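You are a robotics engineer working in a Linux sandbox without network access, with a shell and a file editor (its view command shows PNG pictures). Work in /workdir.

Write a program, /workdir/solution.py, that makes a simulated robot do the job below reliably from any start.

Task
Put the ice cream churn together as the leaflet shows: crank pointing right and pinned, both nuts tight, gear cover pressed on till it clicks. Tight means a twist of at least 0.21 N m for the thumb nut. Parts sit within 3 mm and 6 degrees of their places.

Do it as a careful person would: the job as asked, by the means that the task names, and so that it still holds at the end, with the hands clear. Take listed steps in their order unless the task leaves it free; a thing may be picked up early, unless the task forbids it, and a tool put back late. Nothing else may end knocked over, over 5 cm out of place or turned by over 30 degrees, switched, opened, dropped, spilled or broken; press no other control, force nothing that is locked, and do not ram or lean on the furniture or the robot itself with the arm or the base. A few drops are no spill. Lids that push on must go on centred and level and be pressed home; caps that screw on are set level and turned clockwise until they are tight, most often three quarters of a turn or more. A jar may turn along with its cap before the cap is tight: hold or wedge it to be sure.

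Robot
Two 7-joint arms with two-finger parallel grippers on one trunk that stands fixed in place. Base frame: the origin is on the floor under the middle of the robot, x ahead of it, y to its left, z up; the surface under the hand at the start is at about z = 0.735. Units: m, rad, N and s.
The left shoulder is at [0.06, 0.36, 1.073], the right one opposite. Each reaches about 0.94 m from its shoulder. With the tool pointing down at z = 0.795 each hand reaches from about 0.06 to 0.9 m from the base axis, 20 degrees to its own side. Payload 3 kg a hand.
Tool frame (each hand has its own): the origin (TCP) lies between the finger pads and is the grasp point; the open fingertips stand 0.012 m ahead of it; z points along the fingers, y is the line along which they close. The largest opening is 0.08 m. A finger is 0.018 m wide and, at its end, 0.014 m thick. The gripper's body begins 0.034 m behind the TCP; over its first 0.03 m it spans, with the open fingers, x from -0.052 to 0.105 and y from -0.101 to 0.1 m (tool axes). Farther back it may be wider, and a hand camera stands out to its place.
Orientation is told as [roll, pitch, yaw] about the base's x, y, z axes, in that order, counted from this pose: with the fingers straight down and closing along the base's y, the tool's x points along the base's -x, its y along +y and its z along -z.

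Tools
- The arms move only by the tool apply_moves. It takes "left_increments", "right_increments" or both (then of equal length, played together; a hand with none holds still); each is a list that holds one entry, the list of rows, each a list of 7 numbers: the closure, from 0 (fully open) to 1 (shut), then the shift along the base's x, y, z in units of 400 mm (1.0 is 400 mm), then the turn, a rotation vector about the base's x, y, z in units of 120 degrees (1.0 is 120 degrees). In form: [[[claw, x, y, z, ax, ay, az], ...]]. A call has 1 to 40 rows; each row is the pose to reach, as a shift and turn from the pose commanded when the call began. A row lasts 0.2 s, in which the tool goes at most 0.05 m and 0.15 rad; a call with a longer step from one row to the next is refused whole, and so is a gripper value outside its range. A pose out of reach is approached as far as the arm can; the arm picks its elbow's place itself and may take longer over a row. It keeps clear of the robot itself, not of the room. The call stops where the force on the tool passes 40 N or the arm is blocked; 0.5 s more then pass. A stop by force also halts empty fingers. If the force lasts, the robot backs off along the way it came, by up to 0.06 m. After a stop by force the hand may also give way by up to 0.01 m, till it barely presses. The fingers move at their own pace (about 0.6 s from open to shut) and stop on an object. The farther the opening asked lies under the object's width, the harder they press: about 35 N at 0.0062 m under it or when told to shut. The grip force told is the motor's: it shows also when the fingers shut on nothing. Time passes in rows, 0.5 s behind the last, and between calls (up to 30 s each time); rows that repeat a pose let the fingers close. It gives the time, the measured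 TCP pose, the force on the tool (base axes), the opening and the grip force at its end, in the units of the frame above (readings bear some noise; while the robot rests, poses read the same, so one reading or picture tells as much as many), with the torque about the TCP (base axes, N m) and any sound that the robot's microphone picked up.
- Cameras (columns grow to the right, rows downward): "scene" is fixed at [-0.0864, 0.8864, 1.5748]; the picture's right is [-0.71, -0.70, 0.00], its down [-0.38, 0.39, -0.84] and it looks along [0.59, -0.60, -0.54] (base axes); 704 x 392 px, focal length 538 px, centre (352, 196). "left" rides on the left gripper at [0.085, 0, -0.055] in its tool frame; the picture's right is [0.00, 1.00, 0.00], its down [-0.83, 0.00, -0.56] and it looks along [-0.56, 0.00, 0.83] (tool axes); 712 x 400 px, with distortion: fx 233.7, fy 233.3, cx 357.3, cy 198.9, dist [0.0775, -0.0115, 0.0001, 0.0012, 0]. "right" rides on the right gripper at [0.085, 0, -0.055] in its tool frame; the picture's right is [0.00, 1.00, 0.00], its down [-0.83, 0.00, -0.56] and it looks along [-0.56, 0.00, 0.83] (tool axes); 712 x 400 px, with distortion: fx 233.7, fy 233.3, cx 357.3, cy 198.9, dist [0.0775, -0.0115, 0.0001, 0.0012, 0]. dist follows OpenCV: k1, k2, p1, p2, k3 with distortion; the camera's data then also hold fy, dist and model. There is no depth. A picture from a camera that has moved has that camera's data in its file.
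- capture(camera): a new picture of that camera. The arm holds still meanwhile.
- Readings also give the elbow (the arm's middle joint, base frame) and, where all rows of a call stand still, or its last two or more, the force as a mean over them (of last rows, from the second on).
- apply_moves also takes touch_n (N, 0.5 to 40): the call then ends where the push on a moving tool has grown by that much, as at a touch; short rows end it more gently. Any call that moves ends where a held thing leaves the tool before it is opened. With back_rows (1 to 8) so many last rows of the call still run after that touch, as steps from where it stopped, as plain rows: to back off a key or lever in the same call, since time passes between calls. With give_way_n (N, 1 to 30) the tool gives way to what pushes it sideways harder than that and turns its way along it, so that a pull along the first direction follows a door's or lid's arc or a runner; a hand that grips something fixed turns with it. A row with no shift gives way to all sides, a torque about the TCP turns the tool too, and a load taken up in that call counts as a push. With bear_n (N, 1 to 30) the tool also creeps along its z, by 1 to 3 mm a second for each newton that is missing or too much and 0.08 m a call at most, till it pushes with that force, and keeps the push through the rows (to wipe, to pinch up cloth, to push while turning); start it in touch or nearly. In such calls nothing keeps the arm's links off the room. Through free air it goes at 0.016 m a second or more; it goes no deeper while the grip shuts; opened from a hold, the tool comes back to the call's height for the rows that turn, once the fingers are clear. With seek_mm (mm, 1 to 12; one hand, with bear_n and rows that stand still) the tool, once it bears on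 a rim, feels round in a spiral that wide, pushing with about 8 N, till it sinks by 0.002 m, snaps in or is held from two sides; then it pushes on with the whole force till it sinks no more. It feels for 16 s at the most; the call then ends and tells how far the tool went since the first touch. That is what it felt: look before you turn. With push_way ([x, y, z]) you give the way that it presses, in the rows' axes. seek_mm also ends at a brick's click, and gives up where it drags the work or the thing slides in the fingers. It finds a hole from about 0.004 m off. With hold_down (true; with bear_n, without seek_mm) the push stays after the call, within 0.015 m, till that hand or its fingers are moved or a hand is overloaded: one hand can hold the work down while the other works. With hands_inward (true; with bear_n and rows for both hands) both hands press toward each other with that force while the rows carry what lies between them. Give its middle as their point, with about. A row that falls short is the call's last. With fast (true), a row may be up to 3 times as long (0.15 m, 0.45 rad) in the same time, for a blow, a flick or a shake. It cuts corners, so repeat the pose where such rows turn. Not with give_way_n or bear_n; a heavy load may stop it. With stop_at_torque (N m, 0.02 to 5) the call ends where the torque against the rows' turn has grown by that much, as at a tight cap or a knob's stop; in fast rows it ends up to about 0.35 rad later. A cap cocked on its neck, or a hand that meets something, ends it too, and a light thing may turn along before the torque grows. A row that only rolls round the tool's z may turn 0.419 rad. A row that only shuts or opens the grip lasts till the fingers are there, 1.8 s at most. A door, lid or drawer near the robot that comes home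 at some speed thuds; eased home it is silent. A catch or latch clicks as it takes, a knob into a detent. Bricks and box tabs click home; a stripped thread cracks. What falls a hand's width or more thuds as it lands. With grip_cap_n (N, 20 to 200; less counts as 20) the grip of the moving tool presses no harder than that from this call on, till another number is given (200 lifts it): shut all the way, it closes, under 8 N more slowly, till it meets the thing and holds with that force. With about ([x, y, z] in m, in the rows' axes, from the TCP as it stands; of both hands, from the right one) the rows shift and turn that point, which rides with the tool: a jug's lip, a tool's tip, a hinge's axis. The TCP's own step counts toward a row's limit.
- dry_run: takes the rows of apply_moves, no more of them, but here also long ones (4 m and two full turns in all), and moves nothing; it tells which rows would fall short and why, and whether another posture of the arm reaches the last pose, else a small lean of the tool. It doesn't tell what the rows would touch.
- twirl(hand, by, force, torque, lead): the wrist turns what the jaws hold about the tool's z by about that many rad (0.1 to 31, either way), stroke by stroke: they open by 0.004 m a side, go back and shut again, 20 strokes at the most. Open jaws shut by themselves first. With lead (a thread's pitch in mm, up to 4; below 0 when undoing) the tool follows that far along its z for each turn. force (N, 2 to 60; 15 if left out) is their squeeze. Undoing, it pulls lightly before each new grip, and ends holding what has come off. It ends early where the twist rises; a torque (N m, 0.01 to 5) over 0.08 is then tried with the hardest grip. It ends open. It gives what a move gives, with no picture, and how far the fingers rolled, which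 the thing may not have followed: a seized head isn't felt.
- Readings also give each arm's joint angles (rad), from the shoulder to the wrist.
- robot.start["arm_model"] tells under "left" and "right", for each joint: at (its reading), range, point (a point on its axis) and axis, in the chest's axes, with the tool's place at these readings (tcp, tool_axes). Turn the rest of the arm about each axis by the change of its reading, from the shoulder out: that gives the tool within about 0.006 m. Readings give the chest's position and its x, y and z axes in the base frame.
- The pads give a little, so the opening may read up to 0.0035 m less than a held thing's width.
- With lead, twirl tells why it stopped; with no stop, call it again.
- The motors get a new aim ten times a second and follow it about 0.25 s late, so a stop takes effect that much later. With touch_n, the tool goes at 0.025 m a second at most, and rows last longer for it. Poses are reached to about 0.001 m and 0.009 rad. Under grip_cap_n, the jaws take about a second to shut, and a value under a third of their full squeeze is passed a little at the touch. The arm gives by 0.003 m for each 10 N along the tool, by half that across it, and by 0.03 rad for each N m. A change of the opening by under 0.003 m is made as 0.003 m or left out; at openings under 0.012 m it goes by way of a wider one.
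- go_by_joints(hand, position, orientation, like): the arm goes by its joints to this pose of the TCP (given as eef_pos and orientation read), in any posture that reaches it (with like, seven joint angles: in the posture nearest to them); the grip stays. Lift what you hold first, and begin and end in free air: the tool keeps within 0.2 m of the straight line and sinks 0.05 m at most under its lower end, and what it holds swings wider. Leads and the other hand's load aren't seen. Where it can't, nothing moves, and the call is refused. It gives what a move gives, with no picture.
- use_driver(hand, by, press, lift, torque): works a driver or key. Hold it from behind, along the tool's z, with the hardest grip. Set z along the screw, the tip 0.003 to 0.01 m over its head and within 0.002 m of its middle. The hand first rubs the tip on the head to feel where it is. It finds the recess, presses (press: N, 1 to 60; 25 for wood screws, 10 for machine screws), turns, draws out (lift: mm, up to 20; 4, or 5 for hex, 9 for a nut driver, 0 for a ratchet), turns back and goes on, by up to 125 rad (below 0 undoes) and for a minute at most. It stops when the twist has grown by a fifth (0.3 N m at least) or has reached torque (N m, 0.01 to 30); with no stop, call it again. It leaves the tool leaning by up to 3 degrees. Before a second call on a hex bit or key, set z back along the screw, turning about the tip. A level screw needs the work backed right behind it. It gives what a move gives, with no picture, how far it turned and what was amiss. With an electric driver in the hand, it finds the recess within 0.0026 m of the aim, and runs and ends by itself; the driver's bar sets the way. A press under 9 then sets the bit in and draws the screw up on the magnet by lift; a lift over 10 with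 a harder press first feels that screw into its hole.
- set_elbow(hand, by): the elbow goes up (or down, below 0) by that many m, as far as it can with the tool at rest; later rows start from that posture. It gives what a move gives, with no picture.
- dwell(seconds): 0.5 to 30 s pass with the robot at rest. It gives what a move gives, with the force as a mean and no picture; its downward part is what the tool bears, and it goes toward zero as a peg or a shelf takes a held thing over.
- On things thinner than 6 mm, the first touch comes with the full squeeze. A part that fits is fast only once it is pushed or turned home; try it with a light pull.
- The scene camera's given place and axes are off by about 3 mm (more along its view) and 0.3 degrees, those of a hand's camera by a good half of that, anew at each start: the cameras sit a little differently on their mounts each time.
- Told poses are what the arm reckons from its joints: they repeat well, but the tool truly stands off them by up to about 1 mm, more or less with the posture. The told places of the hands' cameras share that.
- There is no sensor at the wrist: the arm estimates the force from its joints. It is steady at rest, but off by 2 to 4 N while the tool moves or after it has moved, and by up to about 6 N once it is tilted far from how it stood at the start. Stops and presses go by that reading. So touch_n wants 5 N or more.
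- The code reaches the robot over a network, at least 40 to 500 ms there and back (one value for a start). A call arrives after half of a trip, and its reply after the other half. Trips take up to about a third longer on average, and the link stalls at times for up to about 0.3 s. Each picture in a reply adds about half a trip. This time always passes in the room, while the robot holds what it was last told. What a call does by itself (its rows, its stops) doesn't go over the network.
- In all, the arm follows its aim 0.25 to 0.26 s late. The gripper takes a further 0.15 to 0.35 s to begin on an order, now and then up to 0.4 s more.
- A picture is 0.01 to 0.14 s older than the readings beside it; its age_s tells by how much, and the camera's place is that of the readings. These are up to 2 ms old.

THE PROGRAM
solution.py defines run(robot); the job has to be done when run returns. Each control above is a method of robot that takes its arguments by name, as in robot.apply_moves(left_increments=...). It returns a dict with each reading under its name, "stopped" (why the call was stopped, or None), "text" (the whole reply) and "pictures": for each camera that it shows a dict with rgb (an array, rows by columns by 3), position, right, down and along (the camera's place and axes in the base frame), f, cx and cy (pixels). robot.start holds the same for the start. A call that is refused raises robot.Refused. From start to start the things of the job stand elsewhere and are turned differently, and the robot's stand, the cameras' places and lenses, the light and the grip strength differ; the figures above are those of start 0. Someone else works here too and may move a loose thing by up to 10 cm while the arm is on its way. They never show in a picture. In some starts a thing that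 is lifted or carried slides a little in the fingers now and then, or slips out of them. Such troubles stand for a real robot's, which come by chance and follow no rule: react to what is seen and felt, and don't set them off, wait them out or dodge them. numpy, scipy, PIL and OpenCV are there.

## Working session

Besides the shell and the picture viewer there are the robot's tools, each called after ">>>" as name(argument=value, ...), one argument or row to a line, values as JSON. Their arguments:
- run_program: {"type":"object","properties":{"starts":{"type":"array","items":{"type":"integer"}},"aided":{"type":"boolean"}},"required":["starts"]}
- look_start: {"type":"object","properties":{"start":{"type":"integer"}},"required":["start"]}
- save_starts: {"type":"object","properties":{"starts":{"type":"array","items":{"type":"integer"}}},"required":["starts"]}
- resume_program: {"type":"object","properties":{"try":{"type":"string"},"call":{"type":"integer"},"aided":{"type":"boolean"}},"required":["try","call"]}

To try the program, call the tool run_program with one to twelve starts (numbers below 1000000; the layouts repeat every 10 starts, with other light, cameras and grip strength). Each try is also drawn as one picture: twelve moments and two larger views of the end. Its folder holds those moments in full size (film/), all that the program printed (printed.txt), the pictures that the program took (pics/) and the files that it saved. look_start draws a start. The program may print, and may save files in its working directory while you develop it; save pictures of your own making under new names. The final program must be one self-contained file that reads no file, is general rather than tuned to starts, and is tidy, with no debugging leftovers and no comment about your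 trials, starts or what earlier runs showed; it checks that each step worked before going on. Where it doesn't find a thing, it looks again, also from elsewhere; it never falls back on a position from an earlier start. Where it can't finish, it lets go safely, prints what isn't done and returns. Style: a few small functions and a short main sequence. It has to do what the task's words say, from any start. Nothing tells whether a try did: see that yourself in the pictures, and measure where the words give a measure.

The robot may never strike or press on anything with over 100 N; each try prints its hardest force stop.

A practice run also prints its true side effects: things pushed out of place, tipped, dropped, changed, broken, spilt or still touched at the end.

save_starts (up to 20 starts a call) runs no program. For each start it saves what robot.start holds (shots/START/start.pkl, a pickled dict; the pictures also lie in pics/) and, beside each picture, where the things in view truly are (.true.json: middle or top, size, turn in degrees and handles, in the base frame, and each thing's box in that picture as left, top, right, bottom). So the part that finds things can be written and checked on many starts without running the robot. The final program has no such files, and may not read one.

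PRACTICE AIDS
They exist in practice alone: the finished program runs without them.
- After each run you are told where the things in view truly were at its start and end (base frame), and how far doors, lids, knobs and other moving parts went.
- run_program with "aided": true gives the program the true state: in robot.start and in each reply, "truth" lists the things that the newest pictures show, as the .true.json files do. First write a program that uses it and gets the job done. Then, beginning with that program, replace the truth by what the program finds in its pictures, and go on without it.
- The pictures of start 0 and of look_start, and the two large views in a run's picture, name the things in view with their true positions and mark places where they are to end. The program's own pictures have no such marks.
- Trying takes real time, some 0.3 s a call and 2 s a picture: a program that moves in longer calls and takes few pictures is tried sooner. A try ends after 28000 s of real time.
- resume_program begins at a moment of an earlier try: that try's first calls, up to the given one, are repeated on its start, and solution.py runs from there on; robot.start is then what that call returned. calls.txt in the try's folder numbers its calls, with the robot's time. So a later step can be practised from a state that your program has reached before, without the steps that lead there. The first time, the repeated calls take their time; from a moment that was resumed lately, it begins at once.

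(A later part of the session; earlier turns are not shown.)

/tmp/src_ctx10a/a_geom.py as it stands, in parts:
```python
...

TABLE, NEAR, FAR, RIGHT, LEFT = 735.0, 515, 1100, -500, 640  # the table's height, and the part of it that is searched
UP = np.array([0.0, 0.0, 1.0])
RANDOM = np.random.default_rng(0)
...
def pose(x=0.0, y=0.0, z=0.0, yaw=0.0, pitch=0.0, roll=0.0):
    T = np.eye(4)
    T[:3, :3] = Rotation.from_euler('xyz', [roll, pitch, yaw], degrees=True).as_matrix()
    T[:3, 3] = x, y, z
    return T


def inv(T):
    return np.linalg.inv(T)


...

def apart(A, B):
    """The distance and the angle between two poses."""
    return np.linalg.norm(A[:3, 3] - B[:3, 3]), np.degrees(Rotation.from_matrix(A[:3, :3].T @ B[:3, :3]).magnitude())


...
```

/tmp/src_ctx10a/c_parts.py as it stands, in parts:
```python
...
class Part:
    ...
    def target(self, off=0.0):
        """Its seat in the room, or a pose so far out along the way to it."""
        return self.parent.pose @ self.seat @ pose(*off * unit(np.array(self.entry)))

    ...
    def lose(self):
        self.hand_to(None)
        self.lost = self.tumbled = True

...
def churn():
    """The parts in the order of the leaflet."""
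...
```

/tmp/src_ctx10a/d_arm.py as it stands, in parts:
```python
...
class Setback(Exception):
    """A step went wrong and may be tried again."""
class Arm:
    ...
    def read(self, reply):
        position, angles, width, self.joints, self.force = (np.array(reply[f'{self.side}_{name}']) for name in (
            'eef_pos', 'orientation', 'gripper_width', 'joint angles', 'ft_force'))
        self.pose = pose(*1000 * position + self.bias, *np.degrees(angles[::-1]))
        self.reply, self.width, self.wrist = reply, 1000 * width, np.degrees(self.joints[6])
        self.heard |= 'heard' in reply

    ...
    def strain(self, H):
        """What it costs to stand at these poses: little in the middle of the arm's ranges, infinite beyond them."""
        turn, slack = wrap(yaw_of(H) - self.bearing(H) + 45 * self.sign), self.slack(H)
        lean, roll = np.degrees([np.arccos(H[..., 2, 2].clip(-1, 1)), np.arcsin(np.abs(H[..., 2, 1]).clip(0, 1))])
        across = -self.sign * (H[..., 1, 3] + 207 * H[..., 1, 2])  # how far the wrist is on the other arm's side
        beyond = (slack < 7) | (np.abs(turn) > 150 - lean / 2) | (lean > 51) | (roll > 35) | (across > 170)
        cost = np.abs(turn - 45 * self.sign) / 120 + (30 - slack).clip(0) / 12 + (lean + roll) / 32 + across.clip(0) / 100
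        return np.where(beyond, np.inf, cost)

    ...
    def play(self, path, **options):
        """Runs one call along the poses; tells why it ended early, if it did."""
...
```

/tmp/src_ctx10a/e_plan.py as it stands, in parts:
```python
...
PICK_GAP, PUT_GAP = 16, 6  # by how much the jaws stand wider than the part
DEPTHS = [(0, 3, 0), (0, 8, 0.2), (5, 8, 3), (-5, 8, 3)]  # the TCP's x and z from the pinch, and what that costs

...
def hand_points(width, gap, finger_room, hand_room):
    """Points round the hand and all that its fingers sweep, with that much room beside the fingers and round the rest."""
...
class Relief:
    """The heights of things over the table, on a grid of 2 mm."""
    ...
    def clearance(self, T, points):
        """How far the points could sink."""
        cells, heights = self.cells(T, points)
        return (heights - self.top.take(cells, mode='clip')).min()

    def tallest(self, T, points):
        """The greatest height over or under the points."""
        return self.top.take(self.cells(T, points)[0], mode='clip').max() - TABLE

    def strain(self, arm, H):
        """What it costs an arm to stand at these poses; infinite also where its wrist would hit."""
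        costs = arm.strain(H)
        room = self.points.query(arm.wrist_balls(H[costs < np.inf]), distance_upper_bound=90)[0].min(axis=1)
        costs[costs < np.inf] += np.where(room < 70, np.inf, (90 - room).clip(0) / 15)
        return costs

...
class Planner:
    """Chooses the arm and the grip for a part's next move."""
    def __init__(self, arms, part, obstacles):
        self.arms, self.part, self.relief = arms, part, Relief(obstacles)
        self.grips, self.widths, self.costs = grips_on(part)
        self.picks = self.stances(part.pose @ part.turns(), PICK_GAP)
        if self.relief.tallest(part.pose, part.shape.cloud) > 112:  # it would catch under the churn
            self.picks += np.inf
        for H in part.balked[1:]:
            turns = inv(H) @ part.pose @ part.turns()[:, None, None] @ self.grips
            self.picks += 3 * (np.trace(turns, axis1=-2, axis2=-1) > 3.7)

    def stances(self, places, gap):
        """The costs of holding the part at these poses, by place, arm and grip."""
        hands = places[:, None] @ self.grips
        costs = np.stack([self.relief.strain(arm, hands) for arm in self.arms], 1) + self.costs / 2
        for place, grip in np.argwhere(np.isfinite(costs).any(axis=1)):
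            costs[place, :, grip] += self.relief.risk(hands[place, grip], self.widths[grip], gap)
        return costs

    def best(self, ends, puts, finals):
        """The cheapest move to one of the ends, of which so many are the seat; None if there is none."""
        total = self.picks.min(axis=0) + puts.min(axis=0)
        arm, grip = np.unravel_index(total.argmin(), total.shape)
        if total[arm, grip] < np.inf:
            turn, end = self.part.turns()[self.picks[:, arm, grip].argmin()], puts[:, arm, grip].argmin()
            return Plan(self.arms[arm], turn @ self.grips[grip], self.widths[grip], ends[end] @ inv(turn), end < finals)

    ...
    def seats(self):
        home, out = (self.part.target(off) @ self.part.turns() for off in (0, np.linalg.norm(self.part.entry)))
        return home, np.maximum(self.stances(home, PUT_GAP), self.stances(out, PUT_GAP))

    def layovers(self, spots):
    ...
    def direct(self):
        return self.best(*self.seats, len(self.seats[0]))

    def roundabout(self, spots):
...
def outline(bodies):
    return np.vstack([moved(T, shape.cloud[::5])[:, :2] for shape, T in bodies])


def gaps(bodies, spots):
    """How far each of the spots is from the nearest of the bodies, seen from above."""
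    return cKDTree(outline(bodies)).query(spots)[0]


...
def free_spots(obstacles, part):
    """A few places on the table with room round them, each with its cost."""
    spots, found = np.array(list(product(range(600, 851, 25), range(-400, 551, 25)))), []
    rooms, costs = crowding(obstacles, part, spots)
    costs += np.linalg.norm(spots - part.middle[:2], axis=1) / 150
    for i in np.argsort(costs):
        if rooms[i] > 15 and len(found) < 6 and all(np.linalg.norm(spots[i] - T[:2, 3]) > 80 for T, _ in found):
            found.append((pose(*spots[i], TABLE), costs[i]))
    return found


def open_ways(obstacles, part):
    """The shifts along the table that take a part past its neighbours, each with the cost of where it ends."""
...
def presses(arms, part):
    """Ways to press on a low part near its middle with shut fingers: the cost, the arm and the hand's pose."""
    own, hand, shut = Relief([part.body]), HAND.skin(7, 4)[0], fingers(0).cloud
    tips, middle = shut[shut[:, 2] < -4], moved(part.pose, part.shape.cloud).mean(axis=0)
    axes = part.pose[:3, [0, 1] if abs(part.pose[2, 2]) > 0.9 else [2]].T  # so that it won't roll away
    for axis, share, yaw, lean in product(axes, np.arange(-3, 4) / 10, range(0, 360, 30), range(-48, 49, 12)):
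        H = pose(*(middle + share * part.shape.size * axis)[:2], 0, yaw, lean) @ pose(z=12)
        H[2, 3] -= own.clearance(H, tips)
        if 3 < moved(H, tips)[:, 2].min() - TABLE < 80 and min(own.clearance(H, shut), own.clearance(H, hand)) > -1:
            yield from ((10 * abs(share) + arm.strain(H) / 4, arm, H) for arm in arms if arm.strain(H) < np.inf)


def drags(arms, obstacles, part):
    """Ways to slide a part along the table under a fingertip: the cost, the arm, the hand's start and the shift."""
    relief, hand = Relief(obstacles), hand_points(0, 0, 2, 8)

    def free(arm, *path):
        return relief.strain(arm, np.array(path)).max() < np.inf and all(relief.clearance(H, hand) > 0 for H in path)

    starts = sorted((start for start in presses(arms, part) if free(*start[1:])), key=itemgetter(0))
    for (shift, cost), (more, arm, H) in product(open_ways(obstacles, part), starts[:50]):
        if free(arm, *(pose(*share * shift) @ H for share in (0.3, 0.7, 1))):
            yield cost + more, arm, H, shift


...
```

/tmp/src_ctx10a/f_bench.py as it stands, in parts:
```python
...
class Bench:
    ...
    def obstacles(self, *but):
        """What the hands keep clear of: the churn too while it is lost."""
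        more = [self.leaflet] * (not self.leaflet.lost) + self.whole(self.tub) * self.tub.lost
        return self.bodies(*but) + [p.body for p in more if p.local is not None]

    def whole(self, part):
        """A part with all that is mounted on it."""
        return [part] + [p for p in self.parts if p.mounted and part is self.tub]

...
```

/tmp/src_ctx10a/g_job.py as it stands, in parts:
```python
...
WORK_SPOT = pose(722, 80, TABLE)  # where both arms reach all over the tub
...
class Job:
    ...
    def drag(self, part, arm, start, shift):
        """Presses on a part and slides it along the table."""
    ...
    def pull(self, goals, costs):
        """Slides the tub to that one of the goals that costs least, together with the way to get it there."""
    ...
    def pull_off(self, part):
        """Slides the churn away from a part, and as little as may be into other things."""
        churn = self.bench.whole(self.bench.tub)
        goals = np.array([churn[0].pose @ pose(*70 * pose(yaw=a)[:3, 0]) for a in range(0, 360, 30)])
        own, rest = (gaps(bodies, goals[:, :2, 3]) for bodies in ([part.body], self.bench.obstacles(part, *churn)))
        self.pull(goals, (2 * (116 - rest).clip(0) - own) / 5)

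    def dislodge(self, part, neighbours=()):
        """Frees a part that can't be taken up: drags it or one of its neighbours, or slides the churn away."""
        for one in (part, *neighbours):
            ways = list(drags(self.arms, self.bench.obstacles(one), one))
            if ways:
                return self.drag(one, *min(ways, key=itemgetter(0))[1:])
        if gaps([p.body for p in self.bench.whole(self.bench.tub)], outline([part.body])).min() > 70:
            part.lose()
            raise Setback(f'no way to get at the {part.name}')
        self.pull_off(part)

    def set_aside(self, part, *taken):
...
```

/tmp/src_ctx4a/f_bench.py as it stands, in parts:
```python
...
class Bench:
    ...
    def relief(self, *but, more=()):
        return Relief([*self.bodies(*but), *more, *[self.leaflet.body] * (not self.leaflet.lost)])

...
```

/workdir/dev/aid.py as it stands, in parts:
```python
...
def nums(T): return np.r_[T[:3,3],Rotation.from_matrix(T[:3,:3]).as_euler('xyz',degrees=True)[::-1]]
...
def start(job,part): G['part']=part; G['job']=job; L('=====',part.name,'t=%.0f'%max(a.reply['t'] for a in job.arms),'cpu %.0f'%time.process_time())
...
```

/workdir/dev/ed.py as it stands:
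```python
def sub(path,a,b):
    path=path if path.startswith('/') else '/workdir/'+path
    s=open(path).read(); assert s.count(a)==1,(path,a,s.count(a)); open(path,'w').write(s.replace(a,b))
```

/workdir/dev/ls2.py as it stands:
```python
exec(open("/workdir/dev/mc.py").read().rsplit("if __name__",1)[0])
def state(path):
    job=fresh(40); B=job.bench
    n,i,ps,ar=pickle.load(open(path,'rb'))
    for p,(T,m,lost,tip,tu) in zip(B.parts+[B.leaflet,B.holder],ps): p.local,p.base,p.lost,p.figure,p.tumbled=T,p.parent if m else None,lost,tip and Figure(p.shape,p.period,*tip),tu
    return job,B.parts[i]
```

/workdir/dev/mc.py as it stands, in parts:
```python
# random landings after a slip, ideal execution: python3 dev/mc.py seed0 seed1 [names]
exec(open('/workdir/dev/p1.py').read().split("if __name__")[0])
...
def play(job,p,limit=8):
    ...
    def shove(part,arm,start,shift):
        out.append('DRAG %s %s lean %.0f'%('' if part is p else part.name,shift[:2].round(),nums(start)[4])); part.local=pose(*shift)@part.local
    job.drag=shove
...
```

View /tmp/m.png

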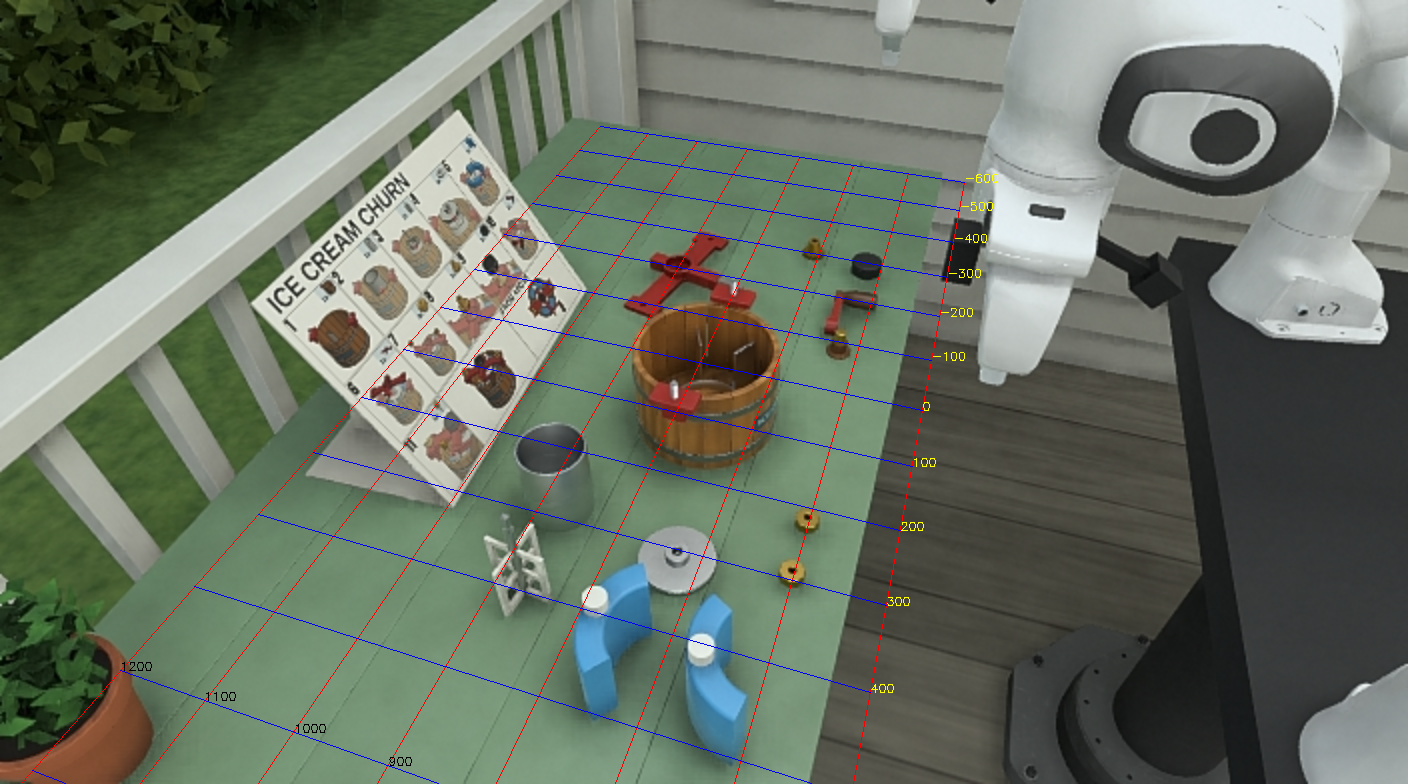

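```bash
cd /workdir; export OMP_NUM_THREADS=1 OPENBLAS_NUM_THREADS=1; cat dev/ed.py; cat > /tmp/e.py <<'EOF'
exec(open('/workdir/dev/ed.py').read())
sub('src/a_geom.py','735.0, 515, 1100, -500, 640','735.0, 515, 1100, -550, 700')
sub('src/a_geom.py','''def apart(A, B):''','''def lean_of(T):
    return np.degrees(np.arccos(T[..., 2, 2].clip(-1, 1)))


def apart(A, B):''')
sub('src/d_arm.py','''        lean, roll = np.degrees([np.arccos(H[..., 2, 2].clip(-1, 1)), np.arcsin(np.abs(H[..., 2, 1]).clip(0, 1))])
''','''        lean, roll = lean_of(H), np.degrees(np.arcsin(np.abs(H[..., 2, 1]).clip(0, 1)))
''')
sub('src/e_plan.py','''        self.picks = self.stances(part.pose @ part.turns(), PICK_GAP)
        if self.relief.tallest(part.pose, part.shape.cloud) > 112:  # it would catch under the churn
            self.picks += np.inf
        for H in part.balked[1:]:
            turns = inv(H) @ part.pose @ part.turns()[:, None, None] @ self.grips
            self.picks += 3 * (np.trace(turns, axis1=-2, axis2=-1) > 3.7)

''','''        self.picks = self.takes(part.pose)
        for H in part.balked[1:]:
            turns = inv(H) @ part.pose @ part.turns()[:, None, None] @ self.grips
            self.picks += 3 * (np.trace(turns, axis1=-2, axis2=-1) > 3.7)

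    def takes(self, T):
        """The costs of taking the part up from a pose, by turn, arm and grip; infinite if it would catch under the churn."""
        caught = self.relief.tallest(T, self.part.shape.cloud) > 112
        return self.stances(T @ self.part.turns(), PICK_GAP) + (np.inf if caught else 0)

''')
sub('src/e_plan.py','''    def best(self, ends, puts, finals):
        """The cheapest move to one of the ends, of which so many are the seat; None if there is none."""
        total = self.picks.min(axis=0) + puts.min(axis=0)
        arm, grip = np.unravel_index(total.argmin(), total.shape)
        if total[arm, grip] < np.inf:''','''    def best(self, ends, puts, finals, limit=np.inf):
        """The cheapest move to one of the ends, of which so many are the seat; None if none costs less than the limit."""
        total = self.picks.min(axis=0) + puts.min(axis=0)
        arm, grip = np.unravel_index(total.argmin(), total.shape)
        if total[arm, grip] < limit:''')
sub('src/e_plan.py','''        home, out = (self.part.target(off) @ self.part.turns() for off in (0, np.linalg.norm(self.part.entry)))
        return home, np.maximum(self.stances(home, PUT_GAP), self.stances(out, PUT_GAP))
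''','''        """The part's poses on its seat, and the costs of putting it there, which wants a good grip and an upright hand."""
        home, out = (self.part.target(off) @ self.part.turns() for off in (0, np.linalg.norm(self.part.entry)))
        awkward = 2 * self.costs + (lean_of(home[0] @ self.grips) - 20).clip(0) / 2
        return home, np.maximum(self.stances(home, PUT_GAP), self.stances(out, PUT_GAP)) + awkward
''')
sub('src/e_plan.py','''        return self.best(*self.seats, len(self.seats[0]))
''','''        return self.best(*self.seats, len(self.seats[0]), 10)
''')
sub('src/e_plan.py','''    spots, found = np.array(list(product(range(600, 851, 25), range(-400, 551, 25)))), []''','''    spots, found = np.array(list(product(range(625, 851, 25), range(-450, 626, 25)))), []''')
sub('src/e_plan.py','''len(found) < 6 and all(np.linalg.norm(spots[i] - T[:2, 3]) > 80 for T, _ in found)''','''len(found) < 14 and all(np.linalg.norm(spots[i] - T[:2, 3]) > 60 for T, _ in found)''')
EOF
python /tmp/e.py; grep -n "def nums\|def R\|class R" -A2 dev/sv.py dev/*.py | head; cat > /tmp/a.py <<'EOF'
exec(open('/workdir/dev/ls2.py').read())
for n in (110,129,168,208,266,285,304):
    job,p=state(f'runs/051_start77/state_{n}.pkl'); t=time.time()
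    print(n,p.middle,play(job,p),'%.0fs'%(time.time()-t),flush=True)
EOF
python /tmp/a.py
```

```text
def sub(path,a,b):
    path=path if path.startswith('/') else '/workdir/'+path
    s=open(path).read(); assert s.count(a)==1,(path,a,s.count(a)); open(path,'w').write(s.replace(a,b))
dev/sv.py:2:class R: pass
dev/sv.py-3-def survey_data(n,run='020'):
dev/sv.py-4-    out,start=pickle.load(open(f'/workdir/runs/{run}_start{n}/survey.pkl','rb'))
--
dev/aid.py:11:def nums(T): return np.r_[T[:3,3],Rotation.from_matrix(T[:3,:3]).as_euler('xyz',degrees=True)[::-1]]
dev/aid.py-12-def f(v): return '('+' '.join('%.1f'%x for x in v)+')'
dev/aid.py-13-def tilt(T): return np.degrees(np.arccos(np.clip(T[2,2],-1,1)))
--
dev/exp.py:23:def nums(T): return np.r_[T[:3,3],Rotation.from_matrix(T[:3,:3]).as_euler('xyz',degrees=True)[::-1]]
dev/exp.py-24-def log(A,tag,stop=None):
110 [683.9 213.1 772.7] (['DRAG  [110.   0.] lean -36', 'DRAG  [35.  0.] lean -24', 'l 0/-30>0/0 t90', 'l 42/0>-48/0 t0', 'l 0/0>0/0 t0'], True) 13s
129 [781.  195.  772.7] (['DRAG  [30. 17.] lean -48', 'l 0/-30>0/0 t90', 'l 42/0>-48/0 t0', 'l 0/0>0/0 t0'], True) 8s
168 [809.2 201.4 772.7] (['DRAG  [25. 25.] lean 0', 'l 0/-30>0/0 t90', 'l 42/0>-48/0 t0', 'l 0/0>0/0 t0'], True) 8s
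208 [853.7 213.2 772.7] (['l -5/-30>-6/0 t90', 'l 42/0>-48/0 t0', 'l 0/0>0/0 t0'], True) 5s
266 [871.5 226.5 772.7] (['l -6/-15>-6/0 t90', 'l 42/0>-48/0 t0', 'l 0/0>0/0 t0'], True) 5s
285 [866.  246.4 772.7] (['l 0/0>0/0 t90', 'l 42/0>-48/0 t0', 'l 0/0>0/0 t0'], True) 5s
304 [870.2 203.6 772.7] (['l -16/-31>-18/0 t90', 'l 42/0>-48/0 t0', 'l 0/0>0/0 t0'], True) 5s
```

```bash
cd /workdir; export OMP_NUM_THREADS=1 OPENBLAS_NUM_THREADS=1; cat > /tmp/e.py <<'EOF'
exec(open('/workdir/dev/ed.py').read())
sub('src/e_plan.py','''        H = pose(*(middle + share * part.shape.size * axis)[:2], 0, yaw, lean) @ pose(z=12)
''','''        H = pose(*(middle + share * part.shape.size * axis)[:2], 0, yaw, lean) @ pose(-6 * np.sign(lean), 0, 12)
''')
sub('src/e_plan.py','''            yield from ((10 * abs(share) + arm.strain(H) / 4, arm, H) for arm in arms if arm.strain(H) < np.inf)
''','''            cost = 10 * abs(share) + abs(lean) / 24 + RANDOM.uniform()
            yield from ((cost + arm.strain(H) / 4, arm, H) for arm in arms if arm.strain(H) < np.inf)
''')
sub('src/e_plan.py','''    relief, hand = Relief(obstacles), hand_points(0, 0, 2, 8)

    def free(arm, *path):
        return relief.strain(arm, np.array(path)).max() < np.inf and all(relief.clearance(H, hand) > 0 for H in path)

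    starts = sorted((start for start in presses(arms, part) if free(*start[1:])), key=itemgetter(0))
    for (shift, cost), (more, arm, H) in product(open_ways(obstacles, part), starts[:50]):
        if free(arm, *(pose(*share * shift) @ H for share in (0.3, 0.7, 1))):
            yield cost + more, arm, H, shift
''','''    planner, hand = Planner(arms, part, obstacles), hand_points(0, 0, 2, 8)
    relief, rolling = planner.relief, np.cross(part.pose[:3, 2], UP) * (not part.period)

    def free(arm, *path):
        return relief.strain(arm, np.array(path)).max() < np.inf and all(relief.clearance(H, hand) > 0 for H in path)

    starts = sorted((start for start in presses(arms, part) if free(*start[1:])), key=itemgetter(0))
    for shift, cost in open_ways(obstacles, part):
        lag = rolling * (rolling @ shift) / 2  # what rolls goes half as far as the finger
        cost += np.linalg.norm(lag) / 5 + min(NO_GRIP, planner.takes(pose(*shift - lag) @ part.pose).min())
        for more, arm, H in starts[:50]:
            if free(arm, *(pose(*share * shift) @ H for share in (0.3, 0.7, 1))):
                yield cost + more + RANDOM.uniform(), arm, H, shift
                break
''')
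sub('src/e_plan.py','''DEPTHS = [''','''NO_GRIP = 20               # the cost of a drag after which a part still can't be taken up
DEPTHS = [''')
sub('src/g_job.py','''        for one in (part, *neighbours):
            ways = list(drags(self.arms, self.bench.obstacles(one), one))
            if ways:
                return self.drag(one, *min(ways, key=itemgetter(0))[1:])
        if gaps([p.body for p in self.bench.whole(self.bench.tub)], outline([part.body])).min() > 70:
            part.lose()
            raise Setback(f'no way to get at the {part.name}')
        self.pull_off(part)
''','''        bench = self.bench
        ways = [(cost, one, *way) for one in (part, *neighbours) for cost, *way in drags(self.arms, bench.obstacles(one), one)]
        cost, *way = min(ways, key=itemgetter(0), default=[np.inf])
        if cost > NO_GRIP and gaps([p.body for p in bench.whole(bench.tub)], outline([part.body])).min() < 70:
            return self.pull_off(part)
        if not way:
            part.lose()
            raise Setback(f'no way to get at the {part.name}')
        self.drag(*way)
''')
sub('src/g_job.py','''        self.pull(goals, (2 * (116 - rest).clip(0) - own) / 5)
''','''        astray = np.linalg.norm(goals[:, :3, 3] - WORK_SPOT[:3, 3], axis=1)
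        self.pull(goals, (2 * (116 - rest).clip(0) + 2 * (astray - 80).clip(0) - own) / 5)
''')
sub('dev/mc.py','''part.local=pose(*shift)@part.local''','''r=np.cross(part.pose[:3,2],UP)*(not part.period); part.local=pose(*shift-r*(r@shift)/2)@part.local''')
EOF
python /tmp/e.py; cat > /tmp/a.py <<'EOF'
exec(open('/workdir/dev/ls2.py').read())
for n in (110,129,168):
    job,p=state(f'runs/051_start77/state_{n}.pkl'); t=time.time()
    print(n,p.middle,play(job,p),'%.0fs'%(time.time()-t),flush=True)
EOF
python /tmp/a.py; grep -E 'SHOVE|DRAGGED|find pin' runs/051_start75/log.txt | head -8 | cut -c1-170
```

```text
110 [683.9 213.1 772.7] (['PULL [728.  14.] right w58 c-6', 'l 42/-0>-48/0 t0', 'l 0/0>0/0 t0'], True) 9s
129 [781.  195.  772.7] (['DRAG  [68. 18.] lean -36', 'l 0/-30>0/0 t90', 'l 42/0>-48/0 t0', 'l 0/0>0/0 t0'], True) 9s
168 [809.2 201.4 772.7] (['DRAG  [34.  9.] lean 0', 'l 0/-30>0/0 t90', 'l 42/0>-48/0 t0', 'l 0/0>0/0 t0'], True) 9s
#798 find pin wide (606.3 -34.1 742.0) yaw 157 tilt 90 
#809 find pin near (606.1 -33.6 742.0) yaw 156 tilt 90 true-est (-0.1 -0.4 1.0) yaw 0 tilt 90/90
#809 SHOVE pin (606.1 -33.5 742.0) yaw 157 tilt 90
#815   DRAGGED right (592.6 -30.9 764.0 -179.8 48.1 0.1) -> (557.5 -40.6 753.1 -179.7 47.7 0.3) F (2.2 0.3 1.1)
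#829 find pin near (606.8 -32.5 742.0) yaw 156 tilt 90 true-est (-0.8 -0.5 0.0) yaw 0 tilt 90/90
#829 SHOVE pin (606.8 -32.5 742.0) yaw 156 tilt 90
#835   DRAGGED right (592.0 -29.5 763.7 -180.0 48.1 -0.4) -> (558.1 -39.6 752.5 -179.9 47.8 -0.2) F (1.9 3.0 1.8)
#849 find pin near (606.6 -32.9 742.0) yaw 154 tilt 90 true-est (0.4 -0.1 0.0) yaw 0 tilt 90/90
```

```bash
cd /workdir; export OMP_NUM_THREADS=1 OPENBLAS_NUM_THREADS=1; cat > /tmp/a.py <<'EOF'
exec(open('/workdir/dev/ls2.py').read())
for k in range(3):
  job,p=state(f'runs/051_start75/state_809.pkl'); t=time.time()
  print(p.middle,job.bench.tub.middle,play(job,p),'%.0fs'%(time.time()-t),flush=True)
job,p=state(f'runs/051_start75/state_809.pkl')
for c,a,H,s in sorted(drags(job.arms,job.bench.obstacles(p),p),key=itemgetter(0))[:5]: print(round(c,1),a.side,nums(H).round(),s.round())
EOF
python /tmp/a.py; (timeout 500 python dev/mc.py 0 30 can > /tmp/mc1.txt & timeout 500 python dev/mc.py 100 140 > /tmp/mc2.txt; wait); cut -c1-200 /tmp/mc1.txt /tmp/mc2.txt
```

```text
[606.1 -33.5 742. ] [723.9  86.6 809.2] (['DRAG  [-35.   0.] lean 48', 'l 48/0>-42/0 t0'], True) 8s
[606.1 -33.5 742. ] [723.9  86.6 809.2] (['DRAG  [-35.   0.] lean 48', 'l 48/0>-42/0 t0'], True) 7s
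[606.1 -33.5 742. ] [723.9  86.6 809.2] (['DRAG  [-35.   0.] lean 48', 'l 48/0>-42/0 t0'], True) 7s
14.6 right [592. -29. 764. 180.  48.   0.] [-35.   0.   0.]
15.5 right [592. -29. 764. 180.  48.   0.] [-34.  -9.   0.]
17.4 right [592. -29. 764. 180.  48.   0.] [-30. -18.   0.]
18.6 right [592. -29. 764. 180.  48.   0.] [-25. -25.   0.]
ok   0 can (90, 0) (819 222 -31) tub 172 | DRAG  [ 30. -18.] lean 0, l -5/-30>-6/0 t90, l 0/15>0/0 t90, l 42/-0>-48/0 t0, l -6/0>-6/0 t0 18s
ok   1 can (0, 0) (857 69 -80) tub 135 | l -18/0>-18/0 t0 2s
ok   2 can (90, 0) (832 340 -123) tub 282 | l -6/15>-6/0 t90, l 42/0>-48/0 t0, l 0/0>0/0 t0 6s
ok   3 can (90, 0) (838 298 156) tub 247 | l -6/15>-6/0 t90, l 42/0>-48/0 t0, l 0/0>0/0 t0 6s
ok   4 can (90, 0) (907 209 136) tub 225 | l -24/0>-24/0 t90, l 42/0>-48/0 t0, l 0/0>0/0 t0 6s
ok   5 can (90, 0) (880 328 138) tub 294 | l 0/15>0/0 t90, l 42/0>-48/-0 t0, l 0/0>0/0 t0 6s
ok   6 can (0, 0) (841 361 119) tub 305 | l -6/0>-6/0 t0 2s
ok   7 can (90, 0) (834 263 -46) tub 215 | l 0/0>0/0 t90, l 40/-20>-48/0 t0, l 0/0>0/0 t0 6s
ok   8 can (90, 0) (838 234 141) tub 193 | l -6/-15>-6/-0 t90, l 42/0>-48/0 t0, l 0/0>0/0 t0 6s
ok   9 can (0, 0) (888 346 -30) tub 314 | l -18/0>-18/0 t0 2s
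ok   10 can (90, 0) (861 299 49) tub 259 | l 0/0>0/0 t90, l 42/0>-48/0 t0, l -6/0>-6/0 t0 5s
ok   11 can (0, 0) (863 306 -26) tub 266 | l -6/0>-6/0 t0 1s
ok   12 can (90, 0) (841 200 -18) tub 169 | l -5/-30>-6/0 t90, l 42/0>-48/0 t0, l 0/0>0/0 t0 5s
ok   13 can (90, 0) (940 309 -5) tub 316 | l 18/0>18/0 t90, l 42/0>-48/0 t0, l 0/0>0/0 t0 5s
ok   14 can (0, 0) (876 317 -154) tub 282 | l -12/-0>-12/-0 t0 1s
ok   15 can (90, 0) (812 291 53) tub 229 | l 0/0>0/0 t90, l 42/0>-48/-0 t0, l 0/0>0/0 t0 5s
ok   16 can (90, 0) (845 302 8) tub 254 | l 0/0>0/0 t90, l 42/0>-48/0 t0, l 0/0>0/0 t0 5s
ok   17 can (90, 0) (816 191 139) tub 146 | PULL [652.  80.] left w14 c-5, l 0/-15>0/0 t90, l 42/0>-48/0 t0, l 0/0>0/0 t0 10s
ok   18 can (90, 0) (670 196 -153) tub 127 | DRAG  [-68. -18.] lean -24, l 42/0>-48/0 t0, l 0/0>0/0 t0 7s
ok   19 can (90, 0) (830 194 -100) tub 156 | l -6/15>-6/0 t90, l 42/0>-48/0 t0, l 0/0>0/0 t0 5s
ok   20 can (90, 0) (796 213 26) tub 152 | l 0/0>0/0 t90, l 42/0>-48/0 t0, l -6/0>-6/0 t0 5s
ok   21 can (0, 0) (957 310 -7) tub 329 | l -42/0>-42/0 t0, l -6/0>-6/0 t0 3s
ok   22 can (90, 0) (842 283 -160) tub 236 | l 0/-15>0/0 t90, l 42/0>-48/0 t0, l 0/0>0/0 t0 5s
ok   23 can (0, 0) (652 183 -53) tub 125 | PULL [757.  19.] right w14 c-1, l 0/0>0/0 t0 10s
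ok   24 can (0, 0) (870 284 -155) tub 252 | l -12/0>-12/-0 t0 1s
ok   25 can (90, 0) (813 271 70) tub 212 | l 0/0>0/0 t90, l 42/0>-48/-0 t0, l 0/0>0/0 t0 5s
ok   26 can (90, 0) (850 283 -163) tub 240 | l 0/0>0/0 t90, l 42/0>-48/0 t0, l 0/0>0/0 t0 5s
ok   27 can (0, 0) (827 245 -20) tub 196 | l 0/0>0/0 t0 1s
ok   28 can (90, 0) (819 295 119) tub 235 | l 0/0>0/0 t90, l 42/0>-48/0 t0, l 0/0>0/0 t0 5s
ok   29 can (90, 0) (852 290 7) tub 247 | l 0/0>0/0 t90, l 42/0>-48/0 t0, l 0/0>0/0 t0 5s
ok   100 cover (180, 0) (746 -104 -76) tub 186 | r 48/-0>-30/0 t102, r 48/0>-42/0 t0 26s
ok   101 pack (-90, 0) (738 433 -47) tub 353 | l 0/0>0/0 t0 5s
ok   102 frame (0, 0) (851 -201 167) tub 309 | r -18/0>-18/0 t0, r 0/0>0/0 t0 9s
ok   103 nut (90, 0) (583 188 104) tub 176 | l 0/0>0/0 t0 3s
ok   104 gear (180, 0) (717 -31 -95) tub 111 | PULL [722. 150.] left w58 c-3, r -18/0>47/-0 t115, r 43/0>-29/0 t43, r -12/-0>-12/0 t0 37s
ok   105 pack (90, 0) (756 243 12) tub 167 | l 0/0>0/0 t0 4s
ok   106 nut (45, 0) (640 268 117) tub 206 | l -12/0>-12/0 t0 2s
ok   107 dasher (-45, 90) (901 387 150) tub 355 | l -18/0>-18/0 t90, l 40/-20>-48/0 t0, l 0/0>0/0 t0 40s
ok   108 can (90, 0) (822 192 80) tub 150 | l 0/0>0/0 t90, l 42/0>-48/0 t0, l 0/0>0/0 t0 6s
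ok   109 nut (180, 0) (654 320 55) tub 250 | l 0/0>0/0 t0 2s
ok   110 nut (45, 0) (607 141 25) tub 130 | DRAG  [-49. -49.] lean -36, l -9/0>-9/0 t45, l 33/0>-12/-0 t0 27s
ok   111 frame (0, 0) (860 -201 39) tub 313 | r -18/0>-18/0 t0 4s
ok   112 lid (0, 0) (749 266 179) tub 188 | l 0/0>0/0 t0 1s
ok   113 pack (0, 0) (703 414 179) tub 335 | l 0/0>0/0 t0 4s
ok   114 dasher (0, 90) (882 430 157) tub 385 | l 10/-31>12/15 t90, l 42/-0>-48/-0 t0, l 0/0>0/0 t0 35s
ok   115 nut (180, 0) (618 300 -135) tub 243 | l -24/-0>48/-0 t108, l 36/0>-9/0 t45, l 33/0>-12/-0 t0 23s
ok   116 lid (0, 0) (707 306 -145) tub 226 | l 0/0>0/0 t0 0s
ok   117 dasher (0, 90) (896 412 -109) tub 375 | [pack]l -12/0>-12/0 t0, l -12/15>-12/15 t90, l 42/-0>-48/0 t0, l 0/0>0/0 t0 60s
ok   118 pack (-90, 0) (799 209 -37) tub 150 | DRAG  [  0. 110.] lean 0, l 0/0>0/0 t90, l 48/-0>-42/0 t0, l 0/0>0/0 t0 32s
ok   119 frame (0, 0) (873 -185 9) tub 305 | r -18/-0>-18/0 t0 4s
ok   120 pack (-90, 0) (834 354 -128) tub 296 | l 0/0>0/0 t0 4s
ok   121 pack (90, 0) (710 557 11) tub 478 | l 0/0>0/0 t0 0s
ok   122 crank (180, 0) (698 -170 -82) tub 251 | r -0/-0>0/-0 t180, r 48/0>-42/0 t90, r -42/0>48/-0 t0, r 0/0>0/0 t0 15s
ok   123 can (90, 0) (846 313 -28) tub 264 | l 0/15>0/0 t90, l 42/0>-48/0 t0, l 0/0>0/0 t0 5s
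ok   124 crank (180, 0) (562 -95 64) tub 237 | r 0/0>0/0 t180, r 48/-0>-42/0 t90, r -42/0>48/-0 t0, r 0/0>0/0 t0 15s
ok   125 frame (0, 0) (829 -201 43) tub 300 | r -6/0>-6/0 t0 4s
ok   126 pack (0, 0) (733 252 66) tub 172 | l 0/0>0/0 t0 4s
ok   127 nut (0, 0) (655 247 -14) tub 180 | l 0/0>0/0 t0 1s
ok   128 gear (115, 0) (751 -236 -29) tub 318 | r -25/0>47/-0 t43, r -6/-0>-6/0 t0 15s
ok   129 nut (90, 0) (674 317 -32) tub 242 | l 0/0>0/0 t0 1s
ok   130 gear (115, 0) (760 -128 3) tub 211 | DRAG  [ 78. -78.] lean 0, r -5/0>-5/0 t115, r 43/0>-29/0 t43, r -6/-0>-6/-0 t0 29s
ok   131 frame (0, 0) (852 -105 -5) tub 226 | r -6/0>-6/0 t0 3s
ok   132 crank (0, 0) (674 -127 -166) tub 213 | r 0/0>0/0 t0 0s
ok   133 nut (45, 0) (549 220 -64) tub 222 | l 0/0>0/0 t0 1s
ok   134 cover (180, 0) (611 -267 -90) tub 364 | r 48/-0>-30/0 t102, r 48/0>-42/0 t0 19s
ok   135 frame (0, 0) (828 -174 -148) tub 275 | r -6/-0>-6/0 t0 0s
ok   136 pin (90, 0) (663 -38 -178) tub 132 | PULL [722. 150.] left w58 c-3, r 0/0>0/0 t90, l 48/0>-42/0 t0 10s
ok   137 frame (0, 0) (867 -232 171) tub 343 | r -18/0>-18/0 t0, r 0/0>0/0 t0 7s
ok   138 nut (180, 0) (579 273 -126) tub 241 | l -24/-0>48/-0 t108, l 36/0>-9/0 t45, l 33/0>-12/-0 t0 22s
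ok   139 frame (0, 0) (827 -27 -13) tub 150 | PULL [722. 150.] left w58 c-5, DRAG  [ 30. -18.] lean -24, r -18/-0>-18/0 t0 7s
```

```bash
cd /workdir; sed -i 's|(lean_of(home\[0\] @ self.grips) - 20).clip(0) / 2|(lean_of(home[0] @ self.grips) - 20).clip(0)|' src/e_plan.py; awk '/^#809 SHOVE/,/^#829 find/' runs/051_start75/log.txt | cut -c1-200; cat dev/lv.py; grep -h DRAGGED -A3 runs/04[89]*/log.txt runs/05[01]*/log.txt | grep -E "DRAGGED|find" | grep -v "can near" | cut -c1-150 | grep -B1 "find" | head -60
```

```text
#809 SHOVE pin (606.1 -33.5 742.0) yaw 157 tilt 90
#813     r (591.2 -30.8 764.4 -179.7 47.7 0.3) F (1.8 1.9 3.4) w3.2 TOUCH 
#815   DRAGGED right (592.6 -30.9 764.0 -179.8 48.1 0.1) -> (557.5 -40.6 753.1 -179.7 47.7 0.3) F (2.2 0.3 1.1)
#829 find pin near (606.8 -32.5 742.0) yaw 156 tilt 90 true-est (-0.8 -0.5 0.0) yaw 0 tilt 90/90
exec(open('/workdir/dev/sv.py').read())
def rundir(r): return glob.glob(f'/workdir/runs/{r}*')[0]
def recs(r): return pickle.load(open(rundir(r)+'/views.pkl','rb'))
def pics(r): return sorted([f for f in glob.glob(rundir(r)+'/pics/*.png') if not os.path.basename(f).startswith('000')],key=lambda f:int(os.path.basename(f).split('_')[0]))
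def getview(r,n):
    R_=recs(r); i=[x[0] for x in R_].index(n); _,side,H,fix,green,w,tr,parts=R_[i]
    path=pics(r)[i-len(R_)][:-4]; d=json.load(open(path+'.json')); d['rgb']=np.array(Image.open(path+'.png').convert('RGB'))
    v=View(d,fix,green,[(fingers(round(w)-2),H@pose(z=-1))]); v.hand=H; v.parts=parts; v.truth=tr
    v.bodies=[(SH[a],T) for a,T,lost,b in parts if not lost]
    return v
def show(r,ns,box=(0,0,712,400),S=1,cols=2,over=False):
    ims=[]
    for n in ns:
        v=getview(r,n); ims.append(overlay(v,v.bodies,S,box=box,maxw=2000) if over else cv2.resize(v.image[box[1]:box[3],box[0]:box[2]],None,fx=S,fy=S,interpolation=cv2.INTER_CUBIC).clip(0,255).astype(np.uint8))
    mont(ims,'/tmp/m.png',cols)
#191   DRAGGED left (890.6 516.6 778.6 -0.3 -36.5 0.2) -> (781.9 516.4 778.8 -0.4 -36.7 0.2) F (0.7 -1.7 11.4)
#204 find pack near (794.4 516.0 758.2) yaw -2 tilt 90 true-est (0.6 -1.0 -0.2) yaw 0 tilt 90/90
#359   DRAGGED left (608.3 218.0 774.9 -29.8 0.0 0.1) -> (684.7 296.3 747.9 -29.8 0.0 0.0) F (-7.6 -0.8 11.2)
#372 find nut near LOST
#382 find nut wide (618.0 238.3 744.0) yaw 159 tilt 180 
#330   DRAGGED left (832.4 436.8 777.1 0.4 -0.3 0.3) -> (778.5 533.0 776.9 0.3 -0.3 0.2) F (2.7 0.2 10.7)
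#343 find pack near (781.8 536.6 758.2) yaw 37 tilt 90 true-est (-0.8 -0.6 -0.2) yaw 0 tilt 90/90
#525   DRAGGED left (845.5 179.6 777.9 -0.2 -12.2 -0.3) -> (786.7 213.3 777.4 -0.1 -12.6 -0.3) F (2.1 -1.5 10.3)
#538 find pack near (789.9 207.9 758.2) yaw -51 tilt 90 true-est (-0.9 0.1 -0.2) yaw 0 tilt 90/90
#616   DRAGGED left (903.3 505.9 779.3 0.0 -36.5 -0.2) -> (793.7 506.6 779.3 -0.1 -36.5 0.0) F (3.4 1.2 11.8)
#629 find pack near (806.0 508.2 758.2) yaw 1 tilt 90 true-est (-0.0 -1.2 -0.2) yaw 0 tilt 90/90
#161   DRAGGED left (871.0 407.3 778.6 -0.3 -24.3 0.2) -> (777.1 461.9 778.9 -0.6 -24.5 0.3) F (0.9 0.4 12.2)
#174 find pack near (787.2 460.9 758.2) yaw -3 tilt 90 true-est (1.8 0.1 -0.2) yaw 0 tilt 90/90
#496   DRAGGED left (616.5 207.0 773.4 -29.8 0.0 0.0) -> (671.6 301.6 773.2 -29.9 -0.2 0.1) F (-1.5 -0.3 9.3)
#509 find nut near (672.1 301.3 748.0) yaw -120 tilt 90 true-est (0.9 -0.3 1.0) yaw 0 tilt 90/90
#273   DRAGGED right (797.7 -69.7 768.5 90.3 -23.9 -0.2) -> (831.4 -127.0 768.5 90.4 -24.1 -0.1) F (-5.9 5.2 11.1)
#286 find frame near (858.5 -120.1 745.3) yaw 3 tilt 0 true-est (0.5 -0.9 -0.3) yaw -0 tilt 0/0
#815   DRAGGED right (592.6 -30.9 764.0 -179.8 48.1 0.1) -> (557.5 -40.6 753.1 -179.7 47.7 0.3) F (2.2 0.3 1.1)
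#829 find pin near (606.8 -32.5 742.0) yaw 156 tilt 90 true-est (-0.8 -0.5 0.0) yaw 0 tilt 90/90
#835   DRAGGED right (592.0 -29.5 763.7 -180.0 48.1 -0.4) -> (558.1 -39.6 752.5 -179.9 47.8 -0.2) F (1.9 3.0 1.8)
#849 find pin near (606.6 -32.9 742.0) yaw 154 tilt 90 true-est (0.4 -0.1 0.0) yaw 0 tilt 90/90
#855   DRAGGED right (592.7 -29.9 763.4 -179.8 48.2 -0.3) -> (558.7 -39.8 752.0 -179.6 47.9 -0.1) F (2.5 0.7 2.1)
#869 find pin near (606.9 -32.9 742.0) yaw 154 tilt 90 true-est (0.1 -0.1 0.0) yaw 0 tilt 90/90
#875   DRAGGED right (593.2 -30.2 763.9 179.8 48.4 -0.4) -> (560.1 -39.8 749.6 179.9 48.3 -0.2) F (5.7 1.6 5.4)
#889 find pin near (606.8 -33.1 742.0) yaw 155 tilt 90 true-est (0.2 0.1 0.0) yaw 0 tilt 90/90
#895   DRAGGED right (592.4 -30.2 763.7 180.0 48.4 0.0) -> (558.3 -39.4 752.2 -179.8 48.1 0.2) F (3.0 0.5 2.8)
#909 find pin near (606.9 -33.0 742.0) yaw 154 tilt 90 true-est (0.1 -0.0 0.0) yaw 0 tilt 90/90
#915   DRAGGED right (592.8 -29.6 763.7 -179.9 48.1 0.0) -> (558.5 -38.6 752.4 -179.8 47.8 0.1) F (1.1 0.5 2.4)
#929 find pin near (607.2 -33.0 742.0) yaw 154 tilt 90 true-est (-0.2 -0.0 0.0) yaw 0 tilt 90/90
#935   DRAGGED right (594.0 -30.5 763.0 -179.7 48.1 0.0) -> (559.0 -39.8 751.4 -179.6 47.8 0.1) F (1.7 -0.1 2.0)
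#949 find pin near (607.8 -32.3 742.0) yaw 158 tilt 90 true-est (-0.8 -0.7 0.0) yaw 0 tilt 90/90
#955   DRAGGED right (593.8 -29.4 763.0 179.9 48.1 -0.3) -> (560.6 -38.9 748.8 180.0 48.0 -0.2) F (4.7 3.6 3.3)
#969 find pin near (607.8 -33.2 742.0) yaw 155 tilt 90 true-est (0.2 0.2 0.0) yaw 0 tilt 90/90
#975   DRAGGED right (594.1 -30.4 762.6 -180.0 48.1 -0.2) -> (559.8 -39.2 748.9 -179.9 47.8 0.0) F (1.7 0.9 1.4)
#989 find pin near (608.4 -33.1 742.0) yaw 155 tilt 90 true-est (-0.4 0.1 0.0) yaw 0 tilt 90/90
#995   DRAGGED right (594.7 -29.6 763.3 179.7 48.4 -0.3) -> (559.7 -39.6 750.2 179.8 48.1 -0.1) F (2.2 1.7 1.5)
#1009 find pin near (609.2 -33.4 742.0) yaw 155 tilt 90 true-est (-0.2 0.4 0.0) yaw 0 tilt 90/90
#1015   DRAGGED right (595.3 -30.0 763.7 179.6 48.3 -0.4) -> (559.7 -30.6 752.5 179.9 48.0 -0.1) F (2.5 1.3 1.5)
#1029 find pin near (608.8 -35.3 742.0) yaw 152 tilt 90 true-est (-0.8 0.3 1.0) yaw 0 tilt 90/90
#1035   DRAGGED right (594.7 -31.7 764.0 179.4 48.6 -0.7) -> (558.9 -31.9 753.5 179.5 48.2 -0.6) F (2.7 2.6 1.6)
#1049 find pin near (608.9 -35.4 742.0) yaw 152 tilt 90 true-est (0.1 -0.6 0.0) yaw 0 tilt 90/90
#1055   DRAGGED right (595.8 -31.7 763.6 179.9 48.4 0.1) -> (559.9 -32.7 752.7 -179.9 48.1 0.4) F (1.3 2.1 1.3)
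#1069 find pin near (609.0 -35.0 742.0) yaw 153 tilt 90 true-est (-0.0 -1.0 0.0) yaw 0 tilt 90/90
#1075   DRAGGED right (595.0 -31.8 763.7 179.6 48.4 -0.5) -> (559.9 -32.2 752.0 179.8 48.1 -0.2) F (2.8 1.2 1.0)
#1089 find pin near (609.0 -35.0 742.0) yaw 153 tilt 90 true-est (-0.0 -1.0 0.0) yaw 0 tilt 90/90
#1095   DRAGGED right (595.2 -32.2 763.5 -180.0 48.3 -0.3) -> (559.1 -32.5 753.0 -179.8 48.0 -0.1) F (1.9 1.7 2.2)
#1109 find pin near (609.1 -35.2 742.0) yaw 153 tilt 90 true-est (-0.1 -0.8 1.0) yaw 0 tilt 90/90
#1115   DRAGGED right (595.2 -31.8 764.0 -179.7 48.2 -0.1) -> (559.6 -32.9 753.7 -179.5 48.0 0.1) F (3.1 2.5 1.1)
#1129 find pin near (609.0 -35.5 742.0) yaw 151 tilt 90 true-est (-0.0 -0.5 0.0) yaw 0 tilt 90/90
#1135   DRAGGED right (595.6 -32.3 763.8 179.6 48.1 -0.5) -> (560.5 -32.4 750.9 179.8 47.9 -0.3) F (3.3 2.4 1.5)
#1149 find pin near (607.6 -37.7 742.0) yaw 149 tilt 90 true-est (-0.6 -0.3 1.0) yaw 0 tilt 90/90
#1155   DRAGGED right (589.7 -30.9 763.8 179.5 48.3 -0.6) -> (554.3 -31.6 752.8 179.7 48.1 -0.4) F (3.3 0.6 1.7)
#1171 find pin near (606.4 -38.7 742.0) yaw 147 tilt 90 true-est (-0.4 -0.3 0.0) yaw 0 tilt 90/90
#1177   DRAGGED right (592.6 -34.7 763.4 179.8 48.2 -0.4) -> (565.4 -138.6 749.4 180.0 48.4 -0.4) F (4.4 9.6 10.6)
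#1191 find pin near LOST
#270   DRAGGED left (743.4 243.7 778.7 -60.1 -24.0 0.5) -> (744.0 352.9 778.5 -60.2 -24.1 0.5) F (1.2 0.6 11.0)
#283 find pack near (749.4 342.5 758.2) yaw -57 tilt 90 true-est (-0.4 -0.5 -0.2) yaw 0 tilt 90/90
#421   DRAGGED left (654.3 231.0 777.9 -29.8 -11.9 -0.1) -> (710.3 325.3 777.3 -29.7 -12.0 -0.1) F (0.5 -0.7 10.0)
#434 find pack near (714.7 317.4 758.2) yaw -74 tilt 90 true-est (-0.7 -0.4 -0.2) yaw 0 tilt 90/90
--
```

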